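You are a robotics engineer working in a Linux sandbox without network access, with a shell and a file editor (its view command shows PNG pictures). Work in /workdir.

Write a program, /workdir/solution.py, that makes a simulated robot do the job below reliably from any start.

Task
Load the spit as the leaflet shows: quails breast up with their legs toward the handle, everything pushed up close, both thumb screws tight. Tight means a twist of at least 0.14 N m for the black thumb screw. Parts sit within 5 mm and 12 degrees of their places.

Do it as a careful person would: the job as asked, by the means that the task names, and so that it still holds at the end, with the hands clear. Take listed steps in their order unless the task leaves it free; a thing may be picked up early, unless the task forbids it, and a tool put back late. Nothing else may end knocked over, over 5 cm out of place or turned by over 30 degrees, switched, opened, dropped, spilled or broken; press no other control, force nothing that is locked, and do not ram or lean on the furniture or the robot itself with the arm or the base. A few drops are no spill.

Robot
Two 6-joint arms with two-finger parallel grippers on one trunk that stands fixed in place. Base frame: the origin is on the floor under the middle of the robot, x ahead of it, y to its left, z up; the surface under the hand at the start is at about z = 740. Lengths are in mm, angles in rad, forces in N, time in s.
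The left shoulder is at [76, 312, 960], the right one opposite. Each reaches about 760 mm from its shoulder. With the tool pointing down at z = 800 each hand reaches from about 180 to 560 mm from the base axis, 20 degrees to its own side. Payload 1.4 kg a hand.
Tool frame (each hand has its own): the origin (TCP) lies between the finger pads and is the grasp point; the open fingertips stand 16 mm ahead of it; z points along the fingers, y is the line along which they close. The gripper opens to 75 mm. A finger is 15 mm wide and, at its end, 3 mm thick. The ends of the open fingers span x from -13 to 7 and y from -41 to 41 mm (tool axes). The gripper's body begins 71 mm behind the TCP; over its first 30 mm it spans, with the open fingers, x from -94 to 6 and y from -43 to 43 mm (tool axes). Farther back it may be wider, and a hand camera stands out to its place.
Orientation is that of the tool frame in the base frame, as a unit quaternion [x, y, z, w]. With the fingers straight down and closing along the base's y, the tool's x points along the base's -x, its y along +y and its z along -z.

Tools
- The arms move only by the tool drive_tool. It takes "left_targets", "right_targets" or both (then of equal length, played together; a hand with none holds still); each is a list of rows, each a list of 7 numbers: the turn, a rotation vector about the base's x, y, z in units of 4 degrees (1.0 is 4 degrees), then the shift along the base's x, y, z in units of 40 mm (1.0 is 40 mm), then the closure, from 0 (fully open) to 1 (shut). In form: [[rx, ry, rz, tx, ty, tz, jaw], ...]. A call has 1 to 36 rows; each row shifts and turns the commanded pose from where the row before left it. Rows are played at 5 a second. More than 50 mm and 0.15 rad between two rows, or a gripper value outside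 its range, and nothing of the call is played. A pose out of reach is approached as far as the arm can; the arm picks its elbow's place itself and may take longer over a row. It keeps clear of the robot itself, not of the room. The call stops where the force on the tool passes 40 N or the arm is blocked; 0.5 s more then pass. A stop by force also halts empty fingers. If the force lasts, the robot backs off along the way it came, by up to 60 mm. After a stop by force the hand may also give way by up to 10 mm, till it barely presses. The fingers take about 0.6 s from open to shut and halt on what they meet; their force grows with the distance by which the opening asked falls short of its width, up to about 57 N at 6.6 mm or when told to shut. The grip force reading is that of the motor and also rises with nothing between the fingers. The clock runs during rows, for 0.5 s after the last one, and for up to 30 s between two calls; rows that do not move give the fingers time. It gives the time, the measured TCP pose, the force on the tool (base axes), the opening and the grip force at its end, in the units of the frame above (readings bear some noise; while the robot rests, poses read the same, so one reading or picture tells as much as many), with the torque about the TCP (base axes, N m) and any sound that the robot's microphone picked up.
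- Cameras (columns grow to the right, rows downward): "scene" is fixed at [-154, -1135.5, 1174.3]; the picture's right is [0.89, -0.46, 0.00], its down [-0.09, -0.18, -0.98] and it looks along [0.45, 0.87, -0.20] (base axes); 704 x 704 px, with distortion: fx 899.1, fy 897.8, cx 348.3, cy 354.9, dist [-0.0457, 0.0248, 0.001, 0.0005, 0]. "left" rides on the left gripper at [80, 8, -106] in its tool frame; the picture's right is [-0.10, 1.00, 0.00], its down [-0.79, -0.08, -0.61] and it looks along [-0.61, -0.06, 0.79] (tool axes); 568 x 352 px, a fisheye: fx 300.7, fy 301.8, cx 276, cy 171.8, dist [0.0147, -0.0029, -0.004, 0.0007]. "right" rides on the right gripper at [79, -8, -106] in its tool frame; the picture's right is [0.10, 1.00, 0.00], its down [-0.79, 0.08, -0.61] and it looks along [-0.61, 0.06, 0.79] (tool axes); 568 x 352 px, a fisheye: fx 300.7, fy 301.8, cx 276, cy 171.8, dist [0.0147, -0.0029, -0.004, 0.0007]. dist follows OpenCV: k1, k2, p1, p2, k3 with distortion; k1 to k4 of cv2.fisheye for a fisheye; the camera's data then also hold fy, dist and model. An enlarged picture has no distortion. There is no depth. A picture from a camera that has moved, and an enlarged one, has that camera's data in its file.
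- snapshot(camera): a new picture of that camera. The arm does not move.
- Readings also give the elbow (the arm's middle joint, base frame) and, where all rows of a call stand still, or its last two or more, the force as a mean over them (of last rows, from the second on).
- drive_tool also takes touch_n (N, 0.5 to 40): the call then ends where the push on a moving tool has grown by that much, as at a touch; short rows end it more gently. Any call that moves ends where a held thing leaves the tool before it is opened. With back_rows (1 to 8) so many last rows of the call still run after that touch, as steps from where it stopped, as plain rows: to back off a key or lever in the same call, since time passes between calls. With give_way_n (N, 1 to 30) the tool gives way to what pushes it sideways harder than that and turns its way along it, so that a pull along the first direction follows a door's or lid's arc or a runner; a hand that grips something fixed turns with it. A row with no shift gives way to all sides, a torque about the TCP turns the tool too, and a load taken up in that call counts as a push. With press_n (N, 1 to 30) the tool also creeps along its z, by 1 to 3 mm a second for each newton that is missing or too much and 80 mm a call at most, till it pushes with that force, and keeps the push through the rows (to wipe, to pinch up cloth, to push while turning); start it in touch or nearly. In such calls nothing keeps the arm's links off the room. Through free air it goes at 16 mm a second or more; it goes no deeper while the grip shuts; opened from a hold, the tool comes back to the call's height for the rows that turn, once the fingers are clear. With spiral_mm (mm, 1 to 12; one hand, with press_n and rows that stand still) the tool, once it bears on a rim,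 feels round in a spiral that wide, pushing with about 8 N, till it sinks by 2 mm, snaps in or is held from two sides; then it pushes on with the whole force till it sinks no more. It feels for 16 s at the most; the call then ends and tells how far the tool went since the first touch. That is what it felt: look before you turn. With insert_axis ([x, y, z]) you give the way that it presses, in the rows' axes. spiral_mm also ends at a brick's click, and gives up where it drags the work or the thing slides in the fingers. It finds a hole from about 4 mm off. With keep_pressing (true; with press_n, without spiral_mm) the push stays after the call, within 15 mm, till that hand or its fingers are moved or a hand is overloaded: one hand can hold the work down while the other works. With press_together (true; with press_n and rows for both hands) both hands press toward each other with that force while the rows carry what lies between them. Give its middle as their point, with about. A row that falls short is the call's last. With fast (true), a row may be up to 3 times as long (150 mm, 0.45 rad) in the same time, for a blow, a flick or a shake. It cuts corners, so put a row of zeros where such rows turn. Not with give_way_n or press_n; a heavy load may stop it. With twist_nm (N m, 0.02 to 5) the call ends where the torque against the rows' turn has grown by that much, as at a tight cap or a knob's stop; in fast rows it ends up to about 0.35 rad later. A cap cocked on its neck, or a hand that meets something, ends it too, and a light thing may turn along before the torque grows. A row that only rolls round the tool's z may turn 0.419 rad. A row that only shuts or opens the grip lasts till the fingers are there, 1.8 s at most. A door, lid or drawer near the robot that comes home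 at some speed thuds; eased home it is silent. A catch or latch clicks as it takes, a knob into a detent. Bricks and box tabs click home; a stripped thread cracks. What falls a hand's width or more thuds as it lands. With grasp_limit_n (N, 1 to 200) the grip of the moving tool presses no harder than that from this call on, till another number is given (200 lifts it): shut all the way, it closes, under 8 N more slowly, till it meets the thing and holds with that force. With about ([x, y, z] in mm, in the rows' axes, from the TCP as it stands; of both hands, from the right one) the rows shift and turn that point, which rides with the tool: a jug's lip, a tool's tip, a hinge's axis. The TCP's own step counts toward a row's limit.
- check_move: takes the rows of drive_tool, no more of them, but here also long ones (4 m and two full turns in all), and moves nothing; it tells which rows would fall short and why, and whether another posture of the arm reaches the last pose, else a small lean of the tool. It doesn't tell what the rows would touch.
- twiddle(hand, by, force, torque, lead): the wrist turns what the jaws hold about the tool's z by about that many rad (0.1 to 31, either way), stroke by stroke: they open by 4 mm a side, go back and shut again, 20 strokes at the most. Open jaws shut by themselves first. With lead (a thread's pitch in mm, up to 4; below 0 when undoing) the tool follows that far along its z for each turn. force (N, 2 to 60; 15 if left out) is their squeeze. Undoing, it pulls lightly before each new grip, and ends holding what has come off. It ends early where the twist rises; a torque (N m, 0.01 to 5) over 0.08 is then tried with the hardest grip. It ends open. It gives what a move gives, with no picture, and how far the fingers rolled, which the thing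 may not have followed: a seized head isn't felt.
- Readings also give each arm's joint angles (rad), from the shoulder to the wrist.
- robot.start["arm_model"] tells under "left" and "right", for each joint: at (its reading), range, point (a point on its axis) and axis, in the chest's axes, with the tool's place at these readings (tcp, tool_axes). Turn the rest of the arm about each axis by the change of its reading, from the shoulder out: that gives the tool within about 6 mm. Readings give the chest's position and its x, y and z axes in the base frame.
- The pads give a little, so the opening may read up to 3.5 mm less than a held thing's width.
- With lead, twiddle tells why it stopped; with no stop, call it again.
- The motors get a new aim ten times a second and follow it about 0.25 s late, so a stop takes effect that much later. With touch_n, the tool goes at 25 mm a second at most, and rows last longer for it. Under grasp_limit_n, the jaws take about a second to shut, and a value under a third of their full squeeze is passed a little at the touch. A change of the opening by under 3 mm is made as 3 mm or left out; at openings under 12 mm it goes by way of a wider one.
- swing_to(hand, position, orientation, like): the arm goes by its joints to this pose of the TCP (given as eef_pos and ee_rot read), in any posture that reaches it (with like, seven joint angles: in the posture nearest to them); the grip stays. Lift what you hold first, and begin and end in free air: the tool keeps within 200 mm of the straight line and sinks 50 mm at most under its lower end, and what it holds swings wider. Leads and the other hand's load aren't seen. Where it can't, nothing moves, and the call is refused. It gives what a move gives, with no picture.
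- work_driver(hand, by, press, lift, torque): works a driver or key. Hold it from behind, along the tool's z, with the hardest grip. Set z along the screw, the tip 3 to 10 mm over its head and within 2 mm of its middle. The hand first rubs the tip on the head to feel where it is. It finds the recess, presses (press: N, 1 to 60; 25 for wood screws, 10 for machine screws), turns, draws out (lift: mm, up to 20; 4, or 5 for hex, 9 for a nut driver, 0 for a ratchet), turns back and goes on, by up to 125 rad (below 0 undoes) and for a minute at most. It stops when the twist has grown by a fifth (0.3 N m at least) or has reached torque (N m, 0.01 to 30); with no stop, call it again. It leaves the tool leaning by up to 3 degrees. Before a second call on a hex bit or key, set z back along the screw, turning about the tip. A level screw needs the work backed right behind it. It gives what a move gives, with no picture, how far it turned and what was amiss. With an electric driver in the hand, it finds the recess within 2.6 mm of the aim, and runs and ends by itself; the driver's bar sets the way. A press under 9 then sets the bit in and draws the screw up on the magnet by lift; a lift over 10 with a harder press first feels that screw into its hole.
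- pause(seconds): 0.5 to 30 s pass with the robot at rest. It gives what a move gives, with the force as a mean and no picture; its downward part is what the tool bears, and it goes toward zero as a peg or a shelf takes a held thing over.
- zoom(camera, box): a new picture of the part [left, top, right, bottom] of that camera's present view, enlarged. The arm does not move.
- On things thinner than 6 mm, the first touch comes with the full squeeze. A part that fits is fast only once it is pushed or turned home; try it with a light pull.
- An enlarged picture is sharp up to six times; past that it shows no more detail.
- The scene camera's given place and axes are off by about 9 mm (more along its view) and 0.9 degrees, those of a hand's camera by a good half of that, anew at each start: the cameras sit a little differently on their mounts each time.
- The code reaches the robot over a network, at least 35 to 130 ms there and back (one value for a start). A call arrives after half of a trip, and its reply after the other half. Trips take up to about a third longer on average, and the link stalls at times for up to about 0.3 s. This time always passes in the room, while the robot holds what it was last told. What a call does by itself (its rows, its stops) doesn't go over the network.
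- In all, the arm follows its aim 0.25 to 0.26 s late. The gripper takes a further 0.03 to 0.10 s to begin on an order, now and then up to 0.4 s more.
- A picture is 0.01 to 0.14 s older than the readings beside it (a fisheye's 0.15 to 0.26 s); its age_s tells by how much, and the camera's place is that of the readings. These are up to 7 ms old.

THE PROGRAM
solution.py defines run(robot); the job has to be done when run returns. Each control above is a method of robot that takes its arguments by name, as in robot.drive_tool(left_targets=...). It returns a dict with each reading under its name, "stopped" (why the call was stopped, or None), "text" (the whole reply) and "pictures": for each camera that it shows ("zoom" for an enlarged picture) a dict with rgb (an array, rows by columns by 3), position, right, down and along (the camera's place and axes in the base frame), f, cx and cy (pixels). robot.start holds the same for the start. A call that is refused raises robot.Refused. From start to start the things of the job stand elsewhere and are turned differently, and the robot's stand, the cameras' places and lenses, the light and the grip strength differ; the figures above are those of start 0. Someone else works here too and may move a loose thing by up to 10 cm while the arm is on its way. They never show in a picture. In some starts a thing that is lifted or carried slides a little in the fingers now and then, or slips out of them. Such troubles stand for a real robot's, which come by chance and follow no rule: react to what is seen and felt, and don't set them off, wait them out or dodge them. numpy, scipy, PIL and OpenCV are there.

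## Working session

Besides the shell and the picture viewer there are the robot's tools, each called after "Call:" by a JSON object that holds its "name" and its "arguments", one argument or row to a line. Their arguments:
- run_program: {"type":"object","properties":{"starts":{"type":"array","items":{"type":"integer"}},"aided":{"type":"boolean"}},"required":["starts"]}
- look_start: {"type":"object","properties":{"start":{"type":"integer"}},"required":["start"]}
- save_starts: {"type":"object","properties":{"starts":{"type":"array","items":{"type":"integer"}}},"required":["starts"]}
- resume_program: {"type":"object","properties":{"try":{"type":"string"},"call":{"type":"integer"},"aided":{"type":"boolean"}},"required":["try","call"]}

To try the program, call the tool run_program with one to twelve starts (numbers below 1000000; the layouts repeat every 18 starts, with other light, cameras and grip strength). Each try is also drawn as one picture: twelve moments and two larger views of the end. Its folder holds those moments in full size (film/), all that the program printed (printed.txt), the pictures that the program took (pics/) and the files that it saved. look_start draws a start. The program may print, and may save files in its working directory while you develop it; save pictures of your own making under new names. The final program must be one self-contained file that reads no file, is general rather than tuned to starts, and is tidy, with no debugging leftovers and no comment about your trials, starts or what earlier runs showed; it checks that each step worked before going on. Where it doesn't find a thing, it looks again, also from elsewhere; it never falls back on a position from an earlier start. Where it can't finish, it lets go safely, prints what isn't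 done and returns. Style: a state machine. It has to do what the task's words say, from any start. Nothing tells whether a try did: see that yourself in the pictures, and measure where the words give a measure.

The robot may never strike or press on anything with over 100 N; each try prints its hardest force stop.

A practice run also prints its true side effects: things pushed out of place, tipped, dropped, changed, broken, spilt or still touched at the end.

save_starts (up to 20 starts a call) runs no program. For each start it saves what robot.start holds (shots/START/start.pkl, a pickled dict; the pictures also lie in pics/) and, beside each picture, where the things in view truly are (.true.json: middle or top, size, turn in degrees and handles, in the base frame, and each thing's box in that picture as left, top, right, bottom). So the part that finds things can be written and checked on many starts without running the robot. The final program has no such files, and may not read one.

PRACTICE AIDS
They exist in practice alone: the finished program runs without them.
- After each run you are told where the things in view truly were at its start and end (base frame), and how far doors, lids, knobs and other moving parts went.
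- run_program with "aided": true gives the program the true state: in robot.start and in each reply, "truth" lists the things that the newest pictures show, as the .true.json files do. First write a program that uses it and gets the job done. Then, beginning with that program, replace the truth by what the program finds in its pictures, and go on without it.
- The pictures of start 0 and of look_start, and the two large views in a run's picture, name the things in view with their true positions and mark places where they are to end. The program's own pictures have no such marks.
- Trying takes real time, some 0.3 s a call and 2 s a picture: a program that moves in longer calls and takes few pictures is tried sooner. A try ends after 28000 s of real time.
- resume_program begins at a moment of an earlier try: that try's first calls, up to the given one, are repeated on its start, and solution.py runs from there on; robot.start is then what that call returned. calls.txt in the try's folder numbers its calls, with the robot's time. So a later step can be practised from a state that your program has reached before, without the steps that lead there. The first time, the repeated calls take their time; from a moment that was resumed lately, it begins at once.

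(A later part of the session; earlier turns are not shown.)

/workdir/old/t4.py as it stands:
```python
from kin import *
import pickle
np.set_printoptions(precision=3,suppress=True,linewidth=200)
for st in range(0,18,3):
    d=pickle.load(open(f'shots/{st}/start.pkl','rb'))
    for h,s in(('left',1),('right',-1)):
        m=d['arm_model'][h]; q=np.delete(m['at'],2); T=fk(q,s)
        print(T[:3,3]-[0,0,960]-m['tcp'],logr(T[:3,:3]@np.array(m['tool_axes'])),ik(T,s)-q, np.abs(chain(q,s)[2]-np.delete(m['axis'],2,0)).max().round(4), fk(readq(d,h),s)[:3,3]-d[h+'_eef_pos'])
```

```bash
cd /workdir && cat src/i_hands.py src/l_screws.py
```

```text
# ---------------------------------------------------------------------------
# Handling parts
# ---------------------------------------------------------------------------
class Hands:
    """Taking, checking and putting down parts. upset: the kinds of part that may lie any way up."""

    def __init__(self, robot):
        self.arms = [Arm(robot, "left", 1), Arm(robot, "right", -1)]
        self.world = World()
        self.upset = {"screw"}

    def use(self, arm, opening=None):
        """Gets the other arm out of the way and sets the fingers."""
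        for other in self.arms:
            if other is not arm and norm(other.q - PARKED) > 0.2:
                self.world.travel(other, PARKED)
        if opening is not None and abs(opening - arm.opening) > 1:
            arm.set_fingers(opening, grasp_limit_n=20)

    def nearest_arm(self, point):
        return self.arms[0 if point[1] > 0 else 1]

    def go(self, arm, tool):
        q = arm.reach(tool, 0.04)
        if q is None:
            raise Trouble("the %s arm does not reach where it has to go" % arm.name)
        self.world.travel(arm, q)

    def close_views(self, point, size, count, target=(), arm=None, wishes=None):
        """Enlarged views of a point from several sides."""
        arm, views = arm or self.nearest_arm(point), []
        self.use(arm, FULL_OPENING)
        for wish in wishes or [None] * count:
            lines = [unit(point - view.eye) for view in views]
            self.world.travel(arm, self.world.viewpoint(arm, point, target, lines, wish=wish))
            views.append(arm.zoom(point, size))
        return views

    def views_of(self, thing, count):
        views = self.close_views(thing.place, view_size(thing), count, [thing])
        return self.world.screen(views, thing.place, view_size(thing) / 2, [thing])

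    def observe(self, thing, count=2):
        """Measures a part that lies on the table."""
        views = self.views_of(thing, count)
        T, found = locate(thing.name, swung(thing.T, EZ, (0, -0.12, 0.12, -0.25, 0.25)), grid([12, 12, 6]), views,
                          lying(thing.name))
        if found < kind_of(thing.name).sure + 0.1:
            found, T = max((found, T), fit_at_spot(thing.name, np.r_[thing.place[:2], TABLE], views, True),
                           key=lambda result: result[0])
        if found < kind_of(thing.name).sure:
            raise Missing("the %s is not where it was" % thing.name)
        thing.put(T)

    def take(self, arm, thing, option, look=True):
        """Shuts the fingers on a part, after a last look at it from close by."""
        kind, T = kind_of(thing.name), thing.T
        self.use(arm, min(option.width + option.spare, FULL_OPENING))
        self.go(arm, backed(T @ option.T, APPROACH))
        if look:
            views = self.world.screen([arm.zoom(thing.place, view_size(thing))], thing.place, 50, [thing])
            T, found = locate(thing.name, swung(T, EZ, (0, -0.08, 0.08)), grid([6, 6, 0], 1.0), views,
                              (0.02, 0.01, 0.05, 1.5, 1.5, 1))
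            if found < 0.85 * kind.sure:
                raise Missing("the %s is not where it was" % thing.name)
        goal = T @ option.T
        arm.glide(backed(goal, 12))
        arm.settle(backed(goal, 12), 1.8, 2, [goal[:3, 2]])
        arm.glide(goal, 5)
        arm.settle(goal, 1.2, 3)
        grasp = inverse(T) @ arm.tool
        arm.set_fingers(0, grasp_limit_n=kind.squeeze)
        if abs(arm.width + 1 - option.width) > 2 + 0.14 * option.width:
            raise Missing("the fingers did not get hold of the %s" % thing.name)
        arm.held, arm.grasp, arm.held_width, arm.unladen_lag = thing, grasp, arm.width, arm.lag.copy()

    def lift(self, arm, thing, option):
        """Takes a part and raises it, or draws it out where there is no room above."""
        self.take(arm, thing, option)
        back = -APPROACH * arm.tool[:3, 2]
        arm.withdraw(max((24 * EZ, 14 * EZ + back / 2, back), key=lambda shift: min(
            self.world.gap(hand_at(shifted(arm.tool, share * shift), arm.width), (thing,), 4.0) for share in (0.5, 1))))

    def check_hold(self, arm, may_pivot=True):
        """Measures how the held part sits in the fingers; returns the view."""
        thing, kind = arm.held, kind_of(arm.held.name)
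        place = arm.held_pose[:3, 3]
        views = self.world.screen([arm.zoom(place, view_size(thing) + 25)], place, 50, [thing, *self.world.named("rod")])
        tool, soft = arm.tool, thing.name == "quail"
        tips = apply(tool, (0, 0, 8))
        guesses = swung(arm.held_pose, tool[:3, 2], (0, -0.1, 0.1, -0.2, 0.2) if soft else (0,), tips)
        spread = (0.03, 0.04, 0.06, 2, 2, 1.5) if soft else (0.05, 0.05, 0.05, 1.5, 1.5, 1.5)
        T, found = locate(thing.name, guesses, grid([4, 6, 0] if soft else [2, 0, 2], 1.0) @ tool[:3, :3].T, views, spread)
        if found < kind.sure + 0.1:
            axis, angles = (tool[:3, 1], np.arange(-4, 5) * 0.1) if may_pivot else (T[:3, 0], np.arange(-2, 3) * 0.15)
            guesses = [T for guess in guesses for T in swung(guess, axis, angles, tips)]
            wider = locate(thing.name, guesses, grid([9, 3, 6], 1.5) @ tool[:3, :3].T, views, spread)
            T, found = wider if wider[1] > found + 0.06 else (T, found)
        if found < 0.6 * kind.sure:
            raise Trouble("the %s does not sit in the fingers as it should" % thing.name)
        arm.grasp = inverse(T) @ tool
        return views[0]

    def let_go(self, arm, spare):
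        """Opens the fingers, at first only so far that the part settles between them, and draws the hand back."""
        thing, width = arm.held, arm.width
        arm.relax()
        thing.put(arm.held_pose)
        arm.held, arm.lag = None, arm.unladen_lag
        if spare > 10:
            arm.set_fingers(width + 4.5)
        arm.set_fingers(min(width + spare, FULL_OPENING))
        arm.withdraw(-35 * arm.tool[:3, 2])

    def put_down(self, arm, T):
        self.go(arm, shifted(T @ arm.grasp, 22 * EZ))
        start = shifted(T @ arm.grasp, 7 * EZ)
        arm.glide(start)
        arm.settle(start, 2.0, 1)
        arm.slide(start, -EZ, 9, 1.0, 5)
        self.let_go(arm, 10)


# ---------------------------------------------------------------------------
# The thumb screws
# ---------------------------------------------------------------------------
LEAD_IN, THREAD_TRAVEL, PITCH = 3.5, 4.7, 0.8
AZIMUTHS = np.arange(-16, 16) * np.pi / 16


class Screwer(Loader):
    """Standing the thumb screws in the end forks' bosses and turning them tight."""

    def screw_mounts(self, world, fork):
        kind, mounts = kind_of("screw"), []
        for arm, option in itertools.product(self.arms, kind.mounts):
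            if self.best_azimuth(world, arm, fork, option)[0] < 4:
                mounts += [Mount(arm, option._replace(T=inverse(flip) @ option.T), flip) for flip in kind.alike]
        return mounts

    def best_azimuth(self, world, arm, fork, option):
        """The cost of standing a screw in the fork's boss from the best side, and that side."""
        knob, skip = apply(fork.T, (0, 0, BOSS_TOP + SCREW_REACH)), (fork, arm.held)
        low, high = ([grip_cost(world, arm, standing(knob + lift * EZ, azimuth), option, skip) for azimuth in AZIMUTHS]
                     for lift in (-LEAD_IN, 16))
        costs = np.maximum(low, np.maximum(np.roll(high, 2), np.roll(high, -2)))
        return costs.min(), AZIMUTHS[costs.argmin()]

    def find_boss(self, fork, views, held, spread):
        """Measures an end fork from views taken by the hand that holds a screw."""
        for view, screw in zip(self.world.screen(views, fork.place, 40, [fork, held[0]]), held[1]):
            view.screens.append(screw)
        T, found = locate(fork.name, [fork.T], grid([4, 2, 2], 1.0) @ fork.T[:3, :3].T, views, spread)
        if found < 0.3:
            raise Trouble("the end fork's boss is not seen")
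        return T

    def insert(self, arm, fork, flip):
        """Stands the held screw in the fork's boss."""
        cost, azimuth = self.best_azimuth(self.world, arm, fork, Grip(flip @ arm.grasp, arm.width, 0))
        if not np.isfinite(cost):
            raise Trouble("the screw is not held well for the boss")
        top = apply(fork.T, BOSS_TOP * EZ)

        def over(height, swing=0.0):
            return standing(top + (SCREW_REACH + height) * EZ, azimuth + swing) @ flip @ arm.grasp

        def look():
            views.append(arm.zoom(top, 80))
            screws.append(Thing("", SCREW, arm.held_pose))

        views, screws = [], []
        for swing in (0.4, -0.4, 0.0):
            self.go(arm, over(16, swing))
            look()
        T = self.find_boss(fork, views, (arm.held, screws), (0.05, 0.01, 0.05, 3, 2, 2))
        top = apply(T, BOSS_TOP * EZ)
        outward = np.array([np.cos(azimuth), np.sin(azimuth), 0])
        for offset in (0, 1.2, -1.2, 2.4, -2.4, 0.6, -0.6, 1.8, -1.8, 3.4, -3.4):
            arm.glide(over(4), 5)
            self.check_hold(arm)
            look()
            seen = apply(self.find_boss(fork, views[-1:], (arm.held, screws[-1:]), (0.02, 0.01, 0.02, 2, 1, 2)), BOSS_TOP * EZ)
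            top = seen + outward * (outward @ (top - seen))
            start = shifted(over(2), offset * outward)
            arm.settle(start, 0.6, 6, [EZ])
            if arm.slide(start, -EZ, 4.5 + LEAD_IN, 1.5, 3) > 2 + 0.6 * LEAD_IN:
                return
        raise Trouble("the screw does not go into the boss")

    def measure_screw(self, screw, fork):
        """Looks at a screw in its boss and returns how deep its tip is in."""
        views = self.views_of(screw, 3)
        T, found = locate("screw", [screw.T], grid([5, 5, 6], 1.0), views, (0.01, 0.1, 0.1, 3, 3, 3))
        if found < kind_of("screw").sure:
            raise Missing("the screw does not stand in its boss")
        screw.put(T)
        self.world.screen(views, fork.place, 40, [fork])
        T, found = locate(fork.name, [fork.T], grid([4, 2, 2], 1.0) @ fork.T[:3, :3].T, views, (0.08, 0.02, 0.05, 3, 2, 2))
        if found > 0.3:
            fork.put(T)
        return BOSS_TOP - apply(inverse(fork.T) @ screw.T, SCREW_REACH * EX)[2]

    def best_swing(self, screw, fork):
        """The arm, the grip and the azimuths of the longest clear stroke round the knob."""
        strokes = []
        for arm, tilt in itertools.product(self.arms, (0.15, 0.3, 0.5, 0.7, 0.9, 1.1)):
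            option, run = knob_grip(tilt)._replace(spare=12), []
            for azimuth in np.r_[AZIMUTHS[::-1], AZIMUTHS[::-1] - 2 * np.pi]:
                T = standing(screw.place - 2 * EZ, azimuth)
                run = run + [azimuth] if grip_cost(self.world, arm, T, option, (screw, fork)) < 3 else []
                strokes.append((min(len(run), 15) - 4 * tilt, len(strokes), arm, option, run[-15:]))
        _, _, arm, option, run = max(strokes)
        if len(run) < 4:
            raise Trouble("no hand can turn the screw")
        return arm, option, run[0], run[-1]

    def tighten(self, screw, fork, strokes=60):
        """Turns a screw stroke by stroke, until it twice holds against the twist."""
        arm, option, first, last = self.best_swing(screw, fork)
        knob, held_up = screw.place.copy(), 0

        def arc(start, end, step):
            return [arm.reach(standing(knob, start + (end - start) * share) @ option.T, 0.0)
                    for share in eased(abs(end - start) / step)]

        def azimuth():
            y = arm.tool[:3, 1]
            return first - (first + 1 - np.arctan2(-y[0], y[1])) % (2 * np.pi) + 1

        self.use(arm, option.width + option.spare)
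        self.go(arm, backed(standing(knob, first) @ option.T, APPROACH))
        arm.glide(standing(knob, first) @ option.T, 8)
        for _ in range(strokes):
            arm.settle(standing(knob, first) @ option.T, 1.0, 3, [EZ])
            arm.set_fingers(0, grasp_limit_n=30)
            if abs(arm.width + 1 - option.width) > 3:
                raise Trouble("the fingers missed the screw's knob")
            arm.follow(arc(first, max(last, first - 0.8), 0.05) if held_up else arc(first, last, 0.1), twist_nm=0.25)
            turned_by = first - azimuth()
            held_up = (held_up + 1 if turned_by < 0.5 else 1) if arm.stopped else 0
            knob[2] = max(knob[2] - PITCH * turned_by / (2 * np.pi), screw.place[2] - THREAD_TRAVEL)
            arm.set_fingers(option.width + option.spare)
            if not arm.in_step:
                arm.regain_aim()
            if held_up == 2:
                break
            arm.follow(arc(azimuth(), first, 0.125))
        screw.put(pose(screw.T[:3, :3], knob))
        arm.withdraw(-35 * arm.tool[:3, 2])
        return held_up == 2
```

```bash
cd /workdir && cat src/j_scan.py src/d_shapes.py
```

```text
# ---------------------------------------------------------------------------
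# Finding things: a map of the table made from many wide views
# ---------------------------------------------------------------------------
class Map:
    """The table from above. tint: brightness, red against green and green against blue, all against the table's."""
    STEP, CORNER, SIZE = 2.0, np.array([180.0, -720.0]), (350, 720)

    def __init__(self, views, border=None):
        self.views = views
        self.places = self.CORNER + self.STEP * np.stack(np.indices(self.SIZE), -1)
        points = np.dstack([self.places, np.full(self.SIZE, TABLE + 8)])
        layers = np.full((*self.SIZE, 4, len(views)), 255, np.uint8)
        for k, view in enumerate(views):
            near = norm(points - view.eye) < 600
            pixels = np.full((*self.SIZE, 2), -1.0)
            pixels[near] = view.project(points[near])
            edges = norm(view.slopes(1.0))
            edges = cv2.GaussianBlur(np.clip(edges - 2.5 * np.median(edges), 0, 0.08), (0, 0), 2.5)
            shown = view.shows(pixels)
            layers[shown, :, k] = sample(np.dstack([view.rgb, 2500 * edges]), pixels)[shown].round()
        layers.sort(kind="stable")
        count = (layers[..., 3:, :] < 255).sum(-1, keepdims=True)
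        known = count[..., 0, 0] >= 2
        middle = np.take_along_axis(layers, np.maximum(count - 1, 0) // 2, -1)[..., 0].astype(np.float32)
        colour = np.log(middle[..., :3] + 25)
        central = known & (np.abs(self.places - (480, 0)) < (120, 500)).all(-1)
        colour -= np.median(colour[central if border is None else known], axis=0)
        self.tint = colour @ np.array([[1 / 3, 1, 0], [1 / 3, -1, 1], [1 / 3, 0, -1]]) * known[..., None]
        self.edges = np.minimum(middle[..., 3] / 100, 1) * known
        self.border = self.table_border(known) if border is None else border
        self.open = self.footprint([self.border[:, 0]], 12)
        self.edges *= cv2.erode(self.open, np.ones((25, 25), np.uint8), borderValue=0)

    def table_border(self, known):
        plain = known & (self.edges < 0.2) & (self.tint[..., 1:].sum(-1) < 0.27) & (self.tint[..., 0] > -0.55)
        labels = cv2.connectedComponents(cv2.erode(plain.astype(np.uint8), np.ones((7, 7), np.uint8)))[1]
        return cv2.convexHull(self.places[labels == np.bincount(labels[labels > 0]).argmax()].astype(np.float32))

    def footprint(self, outlines, grow=0.0, corner=CORNER, size=SIZE, filled=True):
        mask = np.zeros(size, np.uint8)
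        for outline in outlines:
            hull = cv2.convexHull(np.rint((outline[:, 1::-1] - corner[::-1]) / self.STEP).astype(np.int32))
            cv2.fillConvexPoly(mask, hull, int(filled))
            cv2.polylines(mask, [hull], True, 1, 1 + int(2 * grow / self.STEP))
        return mask.astype(np.float32)

    def likeness(self, tint, spread):
        """Where the map has about a tint, near edges."""
        return np.exp(-0.5 * norm((self.tint - tint) / spread) ** 2) * np.minimum(8 * cv2.blur(self.edges, (21, 21)), 1)

    def strike_out(self, thing):
        """Takes a thing out of the search; of one that parts may lie on, only its edge."""
        if thing.name == "leaflet":
            self.open *= 1 - self.footprint([apply(thing.T, [(-210, 0, 0), (210, 0, 0), (290, 400, 0), (-290, 400, 0)])], 10)
        elif thing.name in ("stand", "holder", "tray"):
            self.edges *= 1 - self.footprint([apply(thing.T, thing.shape.pieces[0])], 9, filled=False)
        elif thing.low[2] < TABLE + 25:
            self.open *= 1 - self.footprint([apply(thing.T, piece) for piece in thing.shape.pieces], 8)

    def spots(self, score, pieces, yaws, contrast=1.0, least=0.1, apart=30):
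        """Yields level poses at which the pieces cover much of a score and their surroundings little, best first."""
        half = int((max(norm(piece[:, :2]).max() for piece in pieces) + 14) / self.STEP)
        window = np.full(2, -half * self.STEP), (2 * half + 1,) * 2
        best, which = np.zeros(self.SIZE, np.float32), np.zeros(self.SIZE)
        for yaw in yaws:
            inner, outer = (self.footprint([piece @ turn(yaw * EZ).T for piece in pieces], grow, *window) for grow in (0, 12))
            kernel = inner / inner.sum() - contrast * (outer - inner) / (outer - inner).sum()
            response = cv2.filter2D(score.astype(np.float32), -1, kernel, borderType=cv2.BORDER_CONSTANT)
            best, which = np.maximum(best, response), np.where(response > best, yaw, which)
        while (best * self.open).max() > least:
            peak = np.unravel_index((best * self.open).argmax(), self.SIZE)
            best[norm(self.places - self.places[peak]) < apart] = 0
            yield pose(turn(which[peak] * EZ), np.r_[self.places[peak], TABLE])

    def spots_of(self, name):
        """Yields the likely places of a part that has a colour of its own; without a name, of anything with edges."""
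        if name in ("quail", "handle"):
            return self.spots(self.likeness(*TINTS[name]), kind_of(name).shape.pieces, HALF_CIRCLE[::5], 0.7, 0.12, 40)
        score, contrast = (self.likeness(*TINTS[name]), 0.7) if name else (self.edges * self.open, 0.4)
        return self.spots(score, upright(lathe([(0, 12)])), [0.0], contrast, 0.12, 22)

    def views_at(self, point, count):
        """The nearest views that show a point."""
        return sorted((view for view in self.views if view.shows(view.project(point[None]), 12)[0]),
                      key=lambda view: norm(view.eye - point))[:count]


TINTS = {"stand": ((-0.69, -0.21, 0.02), (0.25, 0.08, 0.08)), "holder": ((0, -0.43, -0.25), (0.3, 0.15, 0.12)),
         "bearing": ((-0.3, 0.16, 0.56), (0.35, 0.12, 0.2)), "handle": ((-0.34, 0.26, 0.21), (0.25, 0.09, 0.09)),
         "quail": ((0.1, 0.1, 0.035), (0.2, 0.035, 0.04)), "screw": ((-0.9, 0, 0), (0.35, 0.09, 0.09))}
HALF_CIRCLE = np.arange(60) * np.pi / 60
TO_THE_RIGHT = np.arange(-12, 13) * 0.04 - np.pi / 2


def find_stand(chart):
    for spot in chart.spots(chart.likeness(*TINTS["stand"]), STAND.pieces[:1], TO_THE_RIGHT[9:16]):
        T, found = search(STAND, swung(shifted(spot, ROD_HEIGHT * EZ), EZ, np.arange(-3, 4) * 0.04), grid([30, 14, 16]),
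                          chart.views_at(spot[:3, 3], 10), (0.02, 0.02, 0.05, 8, 8, 8), spans=(5, 4, 3, 2))
        if found > 0.35:
            return T
    raise Missing("the stand is not seen")


def find_furniture(chart, rod):
    """The leaflet, the holder and the tray, as far as they are in view."""
    brightness = cv2.blur(chart.tint[..., 0], (5, 15))
    brightening = np.clip((np.roll(brightness, -11, 0) - np.roll(brightness, 11, 0)) / 0.25, 0, 1) * chart.edges
    things = []
    for name, shape, height, score, pieces, yaws in (
            ("leaflet", LEAFLET, 0, brightening * (chart.places[..., 0] > rod.place[0] - 40),
             [block((-210, -1, 0), (210, 1, 0)).reshape(-1, 3)], TO_THE_RIGHT),
            ("holder", HOLDER, 9, chart.likeness(*TINTS["holder"]), HOLDER.pieces, HALF_CIRCLE),
            ("tray", TRAY, 7, chart.edges, TRAY.pieces[1:], HALF_CIRCLE)):
        for spot in itertools.islice(chart.spots(score * chart.open, pieces, yaws, 0.2, 0.5), 1):
            T, _ = search(shape, swung(shifted(spot, height * EZ), EZ, (0, -0.025, 0.025)), grid([12, 12, 0]),
                          chart.views_at(spot[:3, 3], 14), (0.005, 0.005, 0.04, 8, 8, 1.5), 1, spans=(5, 4, 3, 2))
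            things.append(Thing(name, shape, T))
            chart.strike_out(things[-1])
    return things


def levelling(points):
    """The move of the frame that brings points, which lie on the table, to the table's height."""
    middle = np.mean(points, 0)
    rows, heights = np.c_[np.ones(len(points)), (points - middle)[:, :2]], points[:, 2] - TABLE
    plane = np.array([np.median(heights), 0, 0])
    for scale in (6, 3, 2, 2):
        weighted = rows.T / (1 + ((heights - rows @ plane) / scale) ** 2) ** 2
        plane = np.linalg.solve(weighted @ rows + np.diag([0, 1, 1]) / 0.012 ** 2, weighted @ heights)
    return shifted(turned(np.eye(4), np.array([-plane[2], plane[1], 0]), middle), -plane[0] * EZ)


PARTS = collections.Counter({"quail": 3, "handle": 1, "bearing": 1, "screw": 2, "end fork": 2, "double fork": 2})


class Finder(Hands):
    """Finding the spit and its parts."""

    def __init__(self, robot):
        super().__init__(robot)
        self.rod, self.length = None, ROD_LENGTH

    def move_frame(self, move, views=()):
        for view in views:
            view.T = move @ view.T
        for thing in self.world.things[1:]:
            thing.put(move @ thing.T)
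        for arm in self.arms:
            arm.base = move @ arm.base

    def look_round(self):
        """Calibrates the arms and finds the stand; returns the views."""
        self.world, self.rod = World(), None
        shots = survey(self.arms)
        calibrate(self.arms, shots)
        views = [shot[3] for shot in shots]
        T = find_stand(Map(views))
        self.rod = Thing("rod", ROD, T)
        self.world.things += [Thing("stand", STAND, T), self.rod]
        self.move_frame(levelling(apply(T, [-ROD_HEIGHT * EZ])), views)
        return views

    def level(self):
        """Sets the frame level with the table that the parts lie on."""
        feet = [thing.place - (kind_of(thing.name).rests[0][2, 3] + 4 * (thing.name == "quail")) * EZ
                for thing in self.world.named(*PARTS)]
        self.move_frame(levelling(np.array(feet + [self.rod.place - ROD_HEIGHT * EZ])))

    def look_again(self):
        """Looks over the whole table for the parts that are not where they were thought to be."""
        for arm in self.arms:
            self.use(arm, FULL_OPENING)
        for arm in self.arms:
            self.world.travel(arm, SURVEY_JOINTS[0])
        self.take_stock(self.chart_table([shot[3] for shot in survey(self.arms)]))

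    def look_near(self, place):
        """Looks round a place for the parts that are not where they were thought to be."""
        arm, point, views = self.nearest_arm(place), np.r_[place[:2], TABLE + 15], []
        self.use(arm, FULL_OPENING)
        for _ in range(5):
            self.world.travel(arm, self.world.viewpoint(arm, point, (), [unit(point - view.eye) for view in views], 240))
            views.append(arm.snapshot())
        chart = self.chart(views, self.world.border)
        chart.open *= norm(chart.places - place[:2]) < 170
        self.take_stock(chart, trusting=True)

    def chart(self, views, border=None):
        tall = [thing for thing in self.world.things[1:] if thing.high[2] > TABLE + 75 and thing.name != "leaflet"]
        for view in views:
            view.cover(tall, TABLE + 25)
        return Map(views, border)

    def chart_table(self, views):
        """Maps the whole table and places the furniture on it."""
        chart, world = self.chart(views), self.world
        world.border = chart.border
        world.things = [thing for thing in world.things if thing.name not in ("leaflet", "holder", "tray")]
        world.things += find_furniture(chart, self.rod)
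        return chart

    def take_stock(self, chart, trusting=False):
        """Forgets the parts that have gone from their places, and finds those that are lacking.

        If trusting, a clear fit to the map's views will do; else each find is checked from close by."""
        world, doubtful = self.world, []
        for thing in self.on_table():
            near = world.screen(chart.views_at(thing.place, 7), thing.place, 50, [thing])
            if len(near) > 3 and locate(thing.name, [thing.T], grid([4, 4, 0]), near, lying(thing.name))[1] < 0.28:
                world.things.remove(thing)
        for thing in world.things[1:]:
            chart.strike_out(thing)
        for name in ("quail", "handle", "bearing", "screw", None):
            for spot in itertools.islice(chart.spots_of(name), PARTS[name] + 2 if name else 12):
                names = [lacking for lacking in self.lacking() if name in (lacking, None)]
                near = chart.views_at(spot[:3, 3], 7)
                if names and len(near) > 2:
                    found, lead, thing = self.identify(spot[:3, 3], names, near)
                    if found > 0.45:
                        chart.strike_out(thing)
                    if trusting and found > 0.48 + 0.06 * (thing.name == "screw") and lead > 0.08:
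                        world.things.append(thing)
                    else:
                        doubtful.append((found + 0.1 * bool(name), thing.place if found > 0.4 else spot[:3, 3]))
        tried = []
        for _, place in sorted(doubtful, key=lambda entry: -entry[0]):
            place = np.r_[place[:2], TABLE]
            known = tried + [thing.place for thing in self.on_table()]
            if self.lacking() and len(tried) < 3 + 2 * len(self.lacking()) + len(known) * trusting and \
                    all(norm((place - other)[:2]) > 24 for other in known):
                tried.append(place)
                found, _, thing = self.identify(place, self.lacking(), self.close_views(place + 16 * EZ, 150, 3))
                if found > kind_of(thing.name).sure:
                    world.things.append(thing)

    def on_table(self):
        return [thing for thing in self.world.named(*PARTS) if thing.low[2] < TABLE + 25]

    def lacking(self):
        return list(PARTS - collections.Counter(thing.name for thing in self.world.things))

    def identify(self, spot, names, views):
        """The named part that fits best near a spot, after the share of its edges found and its lead over the others."""
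        fits = []
        for name in names:
            found, T = fit_at_spot(name, spot, self.world.screen(views, spot, 70), name in self.upset)
            thing = Thing(name, kind_of(name).shape, T)
            fits.append((found * (self.world.gap([thing], enough=1.0) > -8), thing))
        fits.sort(key=lambda entry: -entry[0])
        return fits[0][0], fits[0][0] - (fits[1][0] if fits[1:] else 0), fits[0][1]

    def measure_rod(self):
        stand, = self.world.named("stand")
        ends = []
        for arm, shape, s, size, reach in ((self.arms[0], COLLAR, 0, 110, [8, 8, 6]),
                                           (self.arms[1], ROD_END, ROD_LENGTH, 130, [26, 14, 8])):
            guess = self.rod.T @ pose(None, s * EX)
            views = self.close_views(apply(guess, (-15 if s else 10, 0, 0)), size, 3, [self.rod], arm)
            T, found = search(shape, [guess], grid(reach), views, (0.02, 0.01, 0.03, 8, 8, 8))
            if found < 0.35:
                raise Trouble("the rod is not seen clearly")
            ends.append(T[:3, 3])
        along = unit(ends[1] - ends[0])
        self.length = norm(ends[1] - ends[0])
        self.rod.put(pose(axes_from(np.cross(EZ, along), np.cross(along, np.cross(EZ, along))), ends[0]))
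        stand.put(self.rod.T)

# ---------------------------------------------------------------------------
# Shapes: stacks of convex slices, used for seeing things and for keeping clear of them
# ---------------------------------------------------------------------------
def square(x, half_y, half_z, y=0.0, z=0.0):
    """A rectangular ring across the x axis."""
    return np.array([(x, y + a * half_y, z + b * half_z) for a, b in ((1, 1), (-1, 1), (-1, -1), (1, -1))], float)


def lathe(profile, sides=20, y=0.0):
    """Rings round the x axis from pairs of place and radius."""
    angles = (np.arange(sides) + 0.5) * 2 * np.pi / sides
    return np.array([np.c_[np.full(sides, x), y + r * np.cos(angles), r * np.sin(angles)] for x, r in profile])


def upright(rings):
    """Rings round the x axis, stood up so that they run round the z axis."""
    return np.asarray(rings)[..., [1, 2, 0]]


def block(low, high):
    middle, half = (np.array(high) + low) / 2, (np.array(high) - low) / 2
    return np.array([square(x, half[1], half[2], middle[1], middle[2]) for x in (low[0], high[0])])


class Shape:
    """Solids, each a stack of rings, and marks, each a ring on a face with that face's normal."""

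    def __init__(self, solids, marks=(), spacing=2.5):
        self.slices, self.pieces, edges = [], [], []
        for rings in map(np.asarray, solids):
            middles = rings.mean(1)
            along = unit(np.cross(rings[0, 1] - rings[0, 0], rings[0, 2] - rings[0, 1]))
            along *= np.sign(along @ (middles[-1] - middles[0]))
            ahead = np.roll(rings, -1, 1)
            faces = unit(np.cross(ahead[1:] - rings[:-1], rings[1:] - ahead[:-1]))
            faces *= np.sign(((rings[1:] - middles[1:, None]) * faces).sum(-1))[..., None]
            caps = np.tile(along, (1, rings.shape[1], 1))
            layers = np.concatenate([-caps, faces, caps])
            edges += zip(*(a.reshape(-1, 3) for a in (rings, ahead, layers[:-1], layers[1:])))
            edges += zip(*(a.reshape(-1, 3) for a in (rings[:-1], rings[1:], faces, np.roll(faces, 1, 1))))
            for k, sides in enumerate(faces):
                normals = np.r_[sides, [-along, along]]
                self.pieces.append(rings[k:k + 2].reshape(-1, 3))
                self.slices.append((normals, (normals * np.r_[rings[k], middles[k:k + 2]]).sum(1)))
        for ring, normal in marks:
            edges += [(a, b, normal, normal) for a, b in zip(ring, np.roll(ring, -1, 0))]
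        start, end, one, other = (np.array(column, float) for column in zip(*edges))
        counts = np.ceil(norm(end - start) / spacing).astype(int)
        index = np.repeat(np.arange(len(counts)), counts)
        shares = np.concatenate([(np.arange(n) + 0.5) / n for n in counts])
        self.points = start[index] + (end - start)[index] * shares[:, None]
        self.tangents, self.faces = unit(end - start)[index], np.array([one[index], other[index]])
        bend = self.faces.prod(0).sum(1)
        self.sharp = (bend < 0.8) | (bend > 0.99999)
        self.corners = np.unique(np.r_[start, end], axis=0)
        self.hull = np.r_[self.corners, self.points[self.sharp]]
        self.low, self.high = self.corners.min(0), self.corners.max(0)

    def clearance(self, points, enough):
        """About how far the nearest point lies outside the shape, if that is less than enough."""
        near = points[((points > self.low - enough) & (points < self.high + enough)).all(1)]
        if not len(near):
            return enough
        return min(enough, *((near @ normals.T - levels).max(1).min() for normals, levels in self.slices))

    def hides(self, points, eye, grow=-0.3):
        """Which points lie behind the shape, as seen from eye."""
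        hidden = np.zeros(len(points), bool)
        for normals, levels in self.slices:
            outside, rate = points @ normals.T - levels - grow, (eye - points) @ normals.T
            crossing = -outside / np.where(np.abs(rate) < 1e-9, 1e-9, rate)
            hidden |= np.where(rate < 0, crossing, 0).max(1, initial=0) < np.where(rate >= 0, crossing, 1).min(1)
        return hidden

    def outline(self, eye):
        """The edge points that show from eye, and their tangents."""
        front = (self.faces * (eye - self.points)).sum(-1) > 0
        index = np.flatnonzero((front[0] != front[1]) | (self.sharp & front[0]))
        index = index[~self.hides(self.points[index], eye)]
        return self.points[index], self.tangents[index]


class Fleshy(Shape):
    """A rough solid whose outline is that of chains of balls (x, y, z, radius), mirrored in y."""

    def __init__(self, solids, chains):
        super().__init__(solids, spacing=6)
        balls = np.concatenate([np.linspace(a, b, int(norm(np.subtract(a, b)) / 2.5) + 2)
                                for chain in chains for a, b in zip(chain, chain[1:])])
        self.balls = np.unique(np.r_[balls, balls * [1, -1, 1, 1]], axis=0)

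    def outline(self, eye):
        centres, radii = self.balls[:, :3], self.balls[:, 3]
        sight = unit(centres - eye)
        counts = (radii * 3).astype(int)
        ball = np.repeat(np.arange(len(radii)), counts)
        angles = np.concatenate([np.arange(n) * 2 * np.pi / n for n in counts])[:, None]
        sideways = unit(np.cross(sight, EX + 0.3 * EY))
        outward = sideways[ball] * np.cos(angles) + np.cross(sight, sideways)[ball] * np.sin(angles)
        points = centres[ball] + outward * radii[ball, None]
        rays, limits = unit(points - eye), np.sqrt(1 - ((radii - 0.12) / norm(centres - eye)) ** 2)
        free = np.arange(len(points))
        for some in (slice(None, None, 6), slice(None)):
            free = free[~(rays[free] @ sight[some].T > limits[some]).any(1)]
        return points[free], np.cross(outward, sight[ball])[free]


def tine(start, end, y):
    return lathe([(start, 1.5), (end - np.sign(end) * 7, 1.5), (end, 0.5)], 8, y)


def hole_rims(half_length, half):
    return [(square(half_length, half, half), EX), (square(-half_length, half, half), -EX)]


def finger(side):
    return Shape([upright([square(z, (6.5 - back) / 2, thick / 2, (6.5 + back) / 2, side * thick / 2)
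                           for z, back, thick in ((16, -5, 3), (-11, -32, 8), (-33, -65, 15), (-44, -94, 21),
                                                  (-75, -94, 24))])], spacing=5)


# Parts: x runs along the hole (for a screw: toward its tip) and z is up.
BEARING = Shape([lathe([(-11.8, 16), (-6, 16), (-4, 13.5), (4, 13.5), (6, 16), (11.8, 16)], 24)], hole_rims(11.8, 6.5))
END_FORK = Shape([block((-11, -14, -11), (11, 14, 11)), upright(lathe([(11, 7), (21, 7)])),
                  tine(11, 46, 10.5), tine(11, 46, -10.5)],
                 hole_rims(11, 7) + [(upright(lathe([(21, 3.25)], 10))[0], EZ)])
DOUBLE_FORK = Shape([block((-7, -14, -11), (7, 14, 11))] +
                    [tine(7 * way, 42 * way, y) for way in (1, -1) for y in (10.5, -10.5)], hole_rims(7, 7))
SCREW = Shape([lathe([(-7, 12.3), (7, 12.3)], 24), lathe([(7, 5.5), (25, 5.5)], 16), lathe([(25, 2.5), (34, 2.5)], 10)])
HANDLE = Shape([lathe([(-50, 14.4), (-34, 14.4)], 8), lathe([(-34, 14.1), (45, 14.1), (50, 11)], 8)],
               [(square(-50, 6.5, 6.5), -EX)], spacing=4)
QUAIL = Fleshy([lathe([(-47, 19), (-35, 27), (22, 27), (47, 13)], 10) + 5.5 * EZ], [
    [(-34.7, 13.0, 4.9, 8.9), (-23.9, 5.9, 1.0, 18.5), (25.3, 2.2, -6.2, 12.1)],                             # flank
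    [(-36.4, 9.9, 19.0, 8.8), (-24.8, 7.6, 20.4, 12.1), (-8.6, 9.6, 19.7, 9.5)],                             # breast
    [(6.1, 17.3, 15.2, 10.1), (26.8, 14.2, 16.2, 6.4), (38.7, 9.5, 11.7, 3.8), (43.5, 7.6, 10.0, 4.4)],      # leg
    [(4.7, 12.3, -5.4, 13.4), (16.3, 11.1, -4.1, 13.6)],                                                     # thigh
    [(-21.7, 23.4, -3.1, 3.0), (-13.0, 25.0, -6.1, 3.9), (-39.3, 21.3, -14.1, 3.4)],                         # wing
    [(-42.1, 4.4, -10.9, 4.9), (-42.1, 0.0, -10.9, 4.9)],                                                    # neck
    [(29.7, 0.0, -8.8, 9.2), (41.5, 0.0, -9.8, 3.8)]])                                                       # tail

# Furniture. The stand's origin is the middle of its collar's face; x runs along the rod.
ROD_HEIGHT, ROD_LENGTH, POINT_LENGTH = 80.0, 448.0, 15.0
STAND = Shape([block((-89, -49.5, -ROD_HEIGHT), (0, 49.5, -70)), block((-73.5, -20.5, -70), (-14, 20.5, 21.5)),
               lathe([(-14, 13), (0, 13)]), upright(lathe([(37, 18), (49, 18)], 9)) - [44, 0, 0],
               block((-125, -4, -4), (-73.5, 4, 4))], spacing=5)
COLLAR = Shape([block((-40, -20.5, -60), (-14, 20.5, 21.5)), lathe([(-14, 13), (0, 13)]), block((0, -4, -4), (50, 4, 4))])
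ROD = Shape([[square(0, 4, 4), square(ROD_LENGTH - POINT_LENGTH, 4, 4), square(ROD_LENGTH, 1, 1)]], spacing=4)
ROD_END = Shape([[square(-60, 4, 4), square(-POINT_LENGTH, 4, 4), square(0, 1, 1)]], spacing=2)
HOLDER = Shape([block((-55, -25, -9), (55, 25, 9))], spacing=6)
TRAY = Shape([block((-200, -57.5, -7), (200, 57.5, -3))] +
             [block((-200, y - 2, -3), (200, y + 2, 7)) for y in (-55.5, 55.5)] +
             [block((x - 2, -57.5, -3), (x + 2, 57.5, 7)) for x in (-198, 198)], spacing=10)
LEAFLET = Shape([[np.array([(x, 0, 0), (x, 192, 0), (x, 192, 264), (x, 136, 264)], float) for x in (-210, 210)]],
                spacing=15)

# The robot: its base in the base frame, its hand in the tool frame.
ROBOT_BASE = Shape([block((-200, -465, 600), (160, 465, 862)), block((-200, -70, 862), (60, 70, 1400))] +
                   [block((-10, y - 65, 862), (125, y + 65, 1000)) for y in (-300, 300)], spacing=25)
FINGERS = {1: finger(1), -1: finger(-1)}
PALM = Shape([block((-94, -43, -101), (7, 43, -71)), upright(lathe([(-200, 32), (-101, 32)], 8)) - [44, 0, 0],
              block((-20, -12, -122), (75, 12, -108)), block((66, -24, -130), (102, 24, -94))], spacing=10)
```

```bash
cd /workdir && cat t4.py layouts.py dev.py e.py && cat o1.txt | head -80
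```

```text
from layouts import *
# survey safety and planning times
low=1e9
for a,b in zip(SURVEY_JOINTS,SURVEY_JOINTS[1:]):
    for s in np.linspace(0,1,6):
        ps=hand_at(forward(a+(b-a)*s,1),75); low=min(low,min(p.low[2] for p in ps))
print('lowest',low)
for s in map(int,sys.argv[1:]):
    j0=layout(s); job=Job.__new__(Job); job.__dict__.update(j0.__dict__); job.screws=[]
    later=job.finished_world()
    for t in job.loose(*PARTS):
        t0=time.time(); m=job.mounts_for(t.name); t1=time.time()
        c=best_mount(later,t,t.T,m)[0]; takes=list(itertools.islice(ways_to_take(job.world,job.arms,t),24)); t2=time.time()
        out=''
        if c>3 and takes:
            takes=sorted(takes,key=lambda k:k.cost)[:8]
            try: k,T=plan_transfer(job.world,later,takes,t,m); out='-> %s c%.1f'%(T[:2,3],best_mount(later,t,T,m)[0])
            except Trouble as e: out=str(e)
        print(s,t.name,t.place[:2],'mounts',len(m),'c%.1f'%c,'takes',len(takes),'%.1f'%min([k.cost for k in takes],default=99),out,'t %.1f %.1f %.1f'%(t1-t0,t2-t1,time.time()-t2),flush=True)
from dev import *
import json,glob
class A:
    def __init__(s,name,side): s.name=name; s.side=side; s.base=np.eye(4); s.offsets=np.zeros(6); s.held=None; s.width=75
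    reach=Arm.reach; tool_at=Arm.tool_at
def truth_of(s):
    seen={}
    return pickle.load(open(f'/workdir/surveys/seen.pkl','rb'))[s]
def job0(s): return pickle.load(open('/workdir/surveys/furniture.pkl','rb'))[s]['collar']
def layout(s,off=(0,0,0)):
    job=Loader.__new__(Loader); job.arms=[A('left',1),A('right',-1)]; W=job.world=World(); job.loaded=[]; job.length=451.
    T=truth_of(s); tr=lambda n:[t for t in T if n in t['name']]
    def add(name,shape,t,yaw=0,loc=(0,0,0)):
        th=Thing(name,shape,flat(np.array(t['centre'])+off,deg(t['yaw']+yaw))@pose(None,loc)); W.things.append(th); return th
    add('bearing',BEARING,tr('bearing')[0])
    for t in tr('end fork'): add('end fork',END_FORK,t,0,(-17.5,0,-5))
    for t in tr('double'): add('double fork',DOUBLE_FORK,t)
    for t in tr('raw quail'): add('quail',QUAIL,t,0,(0,0,-5.5))
    for t in tr('handle'): add('handle',HANDLE,t)
    for t in tr('black'):
        J=load_state(f'/workdir/surveys/job{s}.pkl'); P=np.array(t['centre'])-job0(s)+J.rod.place; m=min(J.world.named('screw'),key=lambda k:norm(k.place-P))
        R=m.T[:3,:3] if norm(m.place-P)<50 else turn(np.pi/2*EY); W.things.append(Thing('screw',SCREW,pose(R,t['centre'])@pose(None,(-13.5,0,0))))
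    qs=tr('raw quail'); add('tray',TRAY,tr('tray')[0] if tr('tray') else dict(centre=np.mean([q['centre'] for q in qs],0)-[0,0,24],yaw=np.mean([q['yaw'] for q in qs])-1)); h=add('holder',HOLDER,tr('holder')[0])
    F=pickle.load(open('/workdir/surveys/furniture.pkl','rb'))[s]; c=F['collar']+[0,0,1]; W.things.append(Thing('leaflet',LEAFLET,F['leaflet'])); W.border=F['border']
    S=flat(np.array(c)+off,deg(-90)); job.rod=Thing('rod',ROD,S); W.things+=[Thing('stand',STAND,S),job.rod]
    return job
import os; os.environ.setdefault('OMP_NUM_THREADS','1')
from lib import *
import pickle,mont,sys,time
np.set_printoptions(precision=1,suppress=True,linewidth=220)
def V(d):
    v=View.__new__(View); v.__dict__.update(d); v._slopes={}; v.maps={}; return v
def tri(eyes,rays):
    A=np.eye(3)-rays[:,:,None]*rays[:,None,:]
    p=np.linalg.solve(A.sum(0),(A@eyes[...,None]).sum(0))[:,0]
    return p,norm((A@(p-eyes)[...,None])[...,0])
def load(run): return pickle.load(open(f'/workdir/runs/{run}/out.pkl','rb'))
def ip(u): return tuple(int(round(x)) for x in u)
class Fake: pass
def arms_of(D):
    rb=Fake(); rb.start=D['start']; arms=[Arm(rb,'left',1),Arm(rb,'right',-1)]
    for a in arms: a.calibration=D['cal'][a.name]
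    return arms
def draw(v,items,scale=1):
    im=cv2.resize(v.rgb[...,::-1],None,fx=scale,fy=scale,interpolation=cv2.INTER_CUBIC)
    for shape,T in items:
        p,u,n=edges_in_view(shape,T,v)
        for a in u: cv2.circle(im,ip((a+.5)*scale*8-4),8,(0,0,255),-1,cv2.LINE_AA,3)
    return im
def flat(p,yaw): return pose(turn([0,0,yaw]),p)
def yawof(T): return np.degrees(np.arctan2(T[1,0],T[0,0]))
def fit_each(shape,T,vs,spread):
    """fit per view shifts by moving each camera sideways"""
    out=[]
    for v in vs:
        Ti,f=fit(shape,T,[v],[1e-3]*3+[6,6,6],spans=(6,6,4,2.5,1.5,1,.8),view_slack=.01)
        d=Ti[:3,3]-T[:3,3]; ray=unit(T[:3,3]-v.eye); out.append(((d-ray*(d@ray)),d@ray,f))
    return out
def edge_score(shape,T,vs):
    tot=0;n=0
    for v in vs:
        Ti,_=fit(shape,T,[v],[.01]*3+[2,2,2],spans=(1.5,.8,.6),view_slack=.01)
        p,u,nn=edges_in_view(shape,Ti,v); s=v.scale(T[:3,3]); o,c=edge_offsets(v,u,nn,1.0*s)
        tot+=(c*np.exp(-(o/s/.35)**2)).sum(); n+=len(o)
    return tot/n
def tune(make,p,sets,step=.5,rounds=2):
    p=dict(p); sc=lambda p:np.mean([edge_score(make(**p),T,vs) for T,vs in sets]); best=sc(p)
    for r in range(rounds):
        for k in p:
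            for s in (step,-step):
                while True:
                    q=dict(p); q[k]+=s; v=sc(q)
                    if v<=best: break
                    p,best=q,v
        print(round(best,3),p,flush=True); step/=2
    return p

import glob
def fitcase(path):
    D=load_state(path); folder=os.path.dirname(path)
    pics=sorted(glob.glob(folder+'/pics/*.png'),key=lambda f:int(os.path.basename(f).split('_')[0])); pics=[f for f in pics if not os.path.basename(f).startswith('000')]
    calls=[int(l.split()[0]) for l in open(folder+'/calls.txt') if 'zoom' in l or 'snapshot' in l]; m=dict(zip(calls[::-1],pics[::-1]))
    for v in D['views']:
        v.rgb=cv2.imread(m[v.call])[...,::-1].copy(); v.blind=np.unpackbits(v.blind)[:v.rgb.shape[0]*v.rgb.shape[1]].reshape(v.rgb.shape[:2])>0
    return D
def job_at(t):
    f=min(glob.glob('/workdir/state/*.pkl'),key=lambda f:abs(float(os.path.basename(f).split('_')[0])-t)); return load_state(f)[1][0]
import glob
def files(): return sorted(glob.glob('/workdir/src/*.py'))
def sub(a,b,path=None,all=False):
    hits=[f for f in ([path] if path else files()) if a in open(f).read()]
    assert len(hits)==1 or (all and hits),(hits,a[:70])
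    for f in hits:
        s=open(f).read(); assert all or s.count(a)==1,('many',a[:70]); open(f,'w').write(s.replace(a,b))
def cut(a,b,new):
    """replace from a up to (not including) b"""
    hits=[f for f in files() if a in open(f).read()]; assert len(hits)==1,(hits,a[:70])
    s=open(hits[0]).read(); assert s.count(a)==1,('many',a); i=s.index(a); j=s.index(b,i+1) if b else len(s); open(hits[0],'w').write(s[:i]+new+s[j:])
lowest 891.899620343785
0 bearing [511. 169.] mounts 48 cinf takes 8 2.5 -> [ 470. -165.] c0.3 t 0.0 0.9 0.1
0 end fork [468.1 509.1] mounts 6 cinf takes 8 0.8 -> [470. -95.] c0.3 t 0.0 0.1 0.3
0 end fork [302.3 254.9] mounts 6 c0.7 takes 24 0.3  t 0.0 0.1 0.0
0 double fork [498. 107.] mounts 24 cinf takes 8 1.7 -> [ 470. -165.] c0.3 t 0.0 0.6 0.1
0 double fork [611. 239.] mounts 24 cinf takes 8 1.0 -> [470. -95.] c0.3 t 0.0 0.5 0.3
0 quail [371.  22.] mounts 38 c1.9 takes 24 0.2  t 0.1 0.1 0.0
0 quail [ 367. -104.] mounts 38 c1.8 takes 24 0.2  t 0.1 0.1 0.0
0 quail [ 365. -230.] mounts 38 c0.5 takes 24 0.2  t 0.1 0.1 0.0
0 handle [ 510. -325.] mounts 48 c1.2 takes 24 0.5  t 0.0 0.1 0.0
0 screw [392.9 171.9] mounts 60 cinf takes 8 0.4 -> [365. 150.] c1.3 t 0.2 0.1 0.2
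0 screw [397.  570.4] mounts 60 cinf takes 8 0.4 -> [435. 220.] c0.9 t 0.2 0.1 0.3
1 bearing [350. 442.] mounts 48 cinf takes 8 0.2 -> [365. -25.] c0.3 t 0.0 0.1 2.8
1 end fork [314.2 338.6] mounts 6 cinf takes 8 0.4 -> [330. -25.] c0.3 t 0.0 0.1 2.4
1 end fork [426.3 351. ] mounts 6 cinf takes 8 1.0 -> [330. -25.] c0.3 t 0.0 0.4 2.9
1 double fork [453. 172.] mounts 24 cinf takes 8 2.0 -> [ 470. -270.] c0.5 t 0.0 1.2 2.8
1 double fork [385.  35.] mounts 24 c0.3 takes 24 0.5  t 0.0 0.2 0.0
1 quail [ 355. -137.] mounts 52 c0.2 takes 24 0.2  t 0.1 0.1 0.0
1 quail [ 347. -263.] mounts 52 c0.2 takes 24 0.2  t 0.1 0.2 0.0
1 quail [ 340. -388.] mounts 52 c0.1 takes 24 0.2  t 0.1 0.1 0.0
1 handle [ 591. -343.] mounts 68 cinf takes 8 0.7 -> [ 470. -235.] c0.6 t 0.0 0.2 1.6
1 screw [264.8 212.2] mounts 84 cinf takes 8 1.5 -> [330.  10.] c1.9 t 0.3 0.5 0.8
1 screw [257.8  11.2] mounts 84 c0.7 takes 24 0.5  t 0.3 0.1 0.0
2 bearing [452. 380.] mounts 48 cinf takes 8 0.2 -> [505.  10.] c0.3 t 0.0 0.1 2.2
2 end fork [555.5  87.4] mounts 6 c0.9 takes 24 1.6  t 0.0 0.4 0.0
2 end fork [689.7 433.8] mounts 6 cinf takes 8 2.2 -> [ 505. -130.] c0.3 t 0.0 1.8 0.2
2 double fork [542. 157.] mounts 24 cinf takes 8 1.1 -> [ 505. -165.] c0.3 t 0.0 0.3 0.2
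2 double fork [525. -54.] mounts 24 c0.9 takes 24 1.1  t 0.0 0.3 0.0
2 quail [389. -39.] mounts 39 c1.9 takes 24 0.2  t 0.1 0.1 0.0
2 quail [ 390. -165.] mounts 39 c1.5 takes 24 0.2  t 0.1 0.1 0.0
2 quail [ 392. -291.] mounts 39 c1.4 takes 24 0.3  t 0.1 0.1 0.0
2 handle [ 592. -299.] mounts 32 cinf takes 8 0.8 -> [ 400. -410.] cinf t 0.0 0.1 3.9
2 screw [370.6 123.9] mounts 48 c0.8 takes 24 0.4  t 0.2 0.1 0.0
2 screw [481.5 230.5] mounts 48 cinf takes 8 0.7 -> [400. 185.] c0.9 t 0.2 0.1 0.1
3 bearing [445. 154.] mounts 48 c0.5 takes 24 0.8  t 0.0 0.1 0.0
3 end fork [472.8  23.8] mounts 6 c0.5 takes 24 0.8  t 0.0 0.2 0.0
3 end fork [569.2 187.9] mounts 6 cinf takes 2 4.0 -> [365. -25.] c0.3 t 0.0 3.5 0.9
3 double fork [380.  59.] mounts 24 c0.3 takes 24 0.4  t 0.0 0.2 0.0
3 double fork [638.  38.] mounts 24 cinf takes 8 3.5 -> [ 470. -165.] c0.3 t 0.0 3.3 0.2
3 quail [ 370. -136.] mounts 53 c0.2 takes 24 0.2  t 0.1 0.1 0.0
3 quail [ 361. -262.] mounts 53 c0.2 takes 24 0.2  t 0.1 0.1 0.0
3 quail [ 353. -387.] mounts 53 c0.1 takes 24 0.2  t 0.1 0.1 0.0
3 handle [ 637. -360.] mounts 56 c1.2 takes 24 0.9  t 0.0 0.1 0.0
3 screw [616.8 367.5] mounts 72 cinf takes 8 1.8 -> [365. 150.] c1.0 t 0.2 1.0 0.2
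3 screw [494.6 155.3] mounts 72 cinf takes 8 2.0 -> [365. 150.] c1.0 t 0.3 0.6 0.1
4 bearing [522. 335.] mounts 96 cinf takes 8 0.8 -> [330. -25.] c0.3 t 0.0 1.4 0.1
4 end fork [591.7 412.5] mounts 12 cinf takes 8 1.4 -> [330. -25.] c0.5 t 0.0 0.2 0.1
4 end fork [406.2 350.2] mounts 12 c0.3 takes 24 0.5  t 0.0 0.2 0.0
4 double fork [541. 231.] mounts 40 cinf takes 8 0.6 -> [330. -60.] c0.4 t 0.0 0.2 0.1
4 double fork [316. 176.] mounts 40 c0.3 takes 24 0.3  t 0.0 0.1 0.0
4 quail [451. -35.] mounts 12 cinf takes 8 3.0 -> [330. -60.] c0.6 t 0.0 1.7 0.2
4 quail [ 444. -161.] mounts 12 c1.1 takes 24 0.3  t 0.1 0.2 0.0
4 quail [ 439. -287.] mounts 12 c0.7 takes 24 0.3  t 0.1 0.1 0.0
4 handle [ 321. -194.] mounts 44 c0.9 takes 24 0.5  t 0.0 0.2 0.0
4 screw [419.7 191.9] mounts 60 cinf takes 8 1.2 -> [400. 150.] c0.9 t 0.4 0.4 0.1
4 screw [310.3 366.3] mounts 60 cinf takes 8 0.4 -> [365. 115.] c1.0 t 0.4 0.2 0.3
5 bearing [366. 430.] mounts 56 cinf takes 8 0.2 -> [435. -25.] c0.4 t 0.0 0.1 2.0
5 end fork [313.2  15.5] mounts 7 c0.4 takes 24 0.4  t 0.0 0.1 0.0
5 end fork [443.7 217.7] mounts 7 c0.9 takes 24 0.8  t 0.0 0.2 0.0
5 double fork [ 552. -114.] mounts 28 cinf takes 8 3.6 -> [ 470. -165.] c0.7 t 0.0 4.6 0.2
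5 double fork [489. 119.] mounts 28 c1.2 takes 24 0.9  t 0.0 0.3 0.0
5 quail [ 346. -128.] mounts 53 c0.2 takes 24 0.2  t 0.1 0.1 0.0
5 quail [ 343. -254.] mounts 53 c0.2 takes 24 0.2  t 0.1 0.2 0.0
5 quail [ 341. -380.] mounts 53 c0.1 takes 24 0.2  t 0.1 0.2 0.0
5 handle [ 491. -357.] mounts 56 c0.3 takes 24 0.4  t 0.0 0.2 0.0
5 screw [639.4 154.9] mounts 72 cinf takes 8 3.4 -> [400. 115.] c0.9 t 0.3 1.2 0.1
5 screw [330.7 105.7] mounts 72 c0.9 takes 24 0.4  t 0.4 0.2 0.0
6 bearing [408. 223.] mounts 64 cinf takes 8 0.5 -> [400. -60.] c0.3 t 0.0 0.2 0.1
6 end fork [562.8 387.5] mounts 8 cinf takes 8 1.4 -> [400. -25.] c0.3 t 0.0 0.4 0.3
6 end fork [347.3 247.6] mounts 8 cinf takes 8 0.6 -> [400. -25.] c0.3 t 0.0 0.2 0.3
6 double fork [468. -19.] mounts 28 cinf takes 8 2.0 -> [400. -25.] c0.3 t 0.0 2.1 1.2
6 double fork [321. 102.] mounts 28 c0.3 takes 24 0.3  t 0.0 0.3 0.0
6 quail [299. -89.] mounts 48 c0.3 takes 24 0.2  t 0.2 0.2 0.0
6 quail [ 305. -215.] mounts 48 c0.2 takes 24 0.2  t 0.1 0.2 0.0
6 quail [ 313. -340.] mounts 48 c0.1 takes 24 0.2  t 0.1 0.2 0.0
6 handle [ 430. -166.] mounts 56 cinf takes 8 0.5 -> [ 400. -130.] c0.1 t 0.0 0.2 0.0
6 screw [456.6  81.7] mounts 60 cinf takes 8 1.1 -> [295. 185.] c1.2 t 0.5 0.5 2.5
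6 screw [381.1 404.8] mounts 60 cinf takes 8 0.4 -> [400. 150.] c1.3 t 0.5 0.2 0.1
7 bearing [317. 133.] mounts 64 c0.5 takes 24 0.2  t 0.0 0.1 0.0
7 end fork [451.8 371.3] mounts 8 cinf takes 8 0.9 -> [400.  45.] c0.3 t 0.0 0.3 1.0
```

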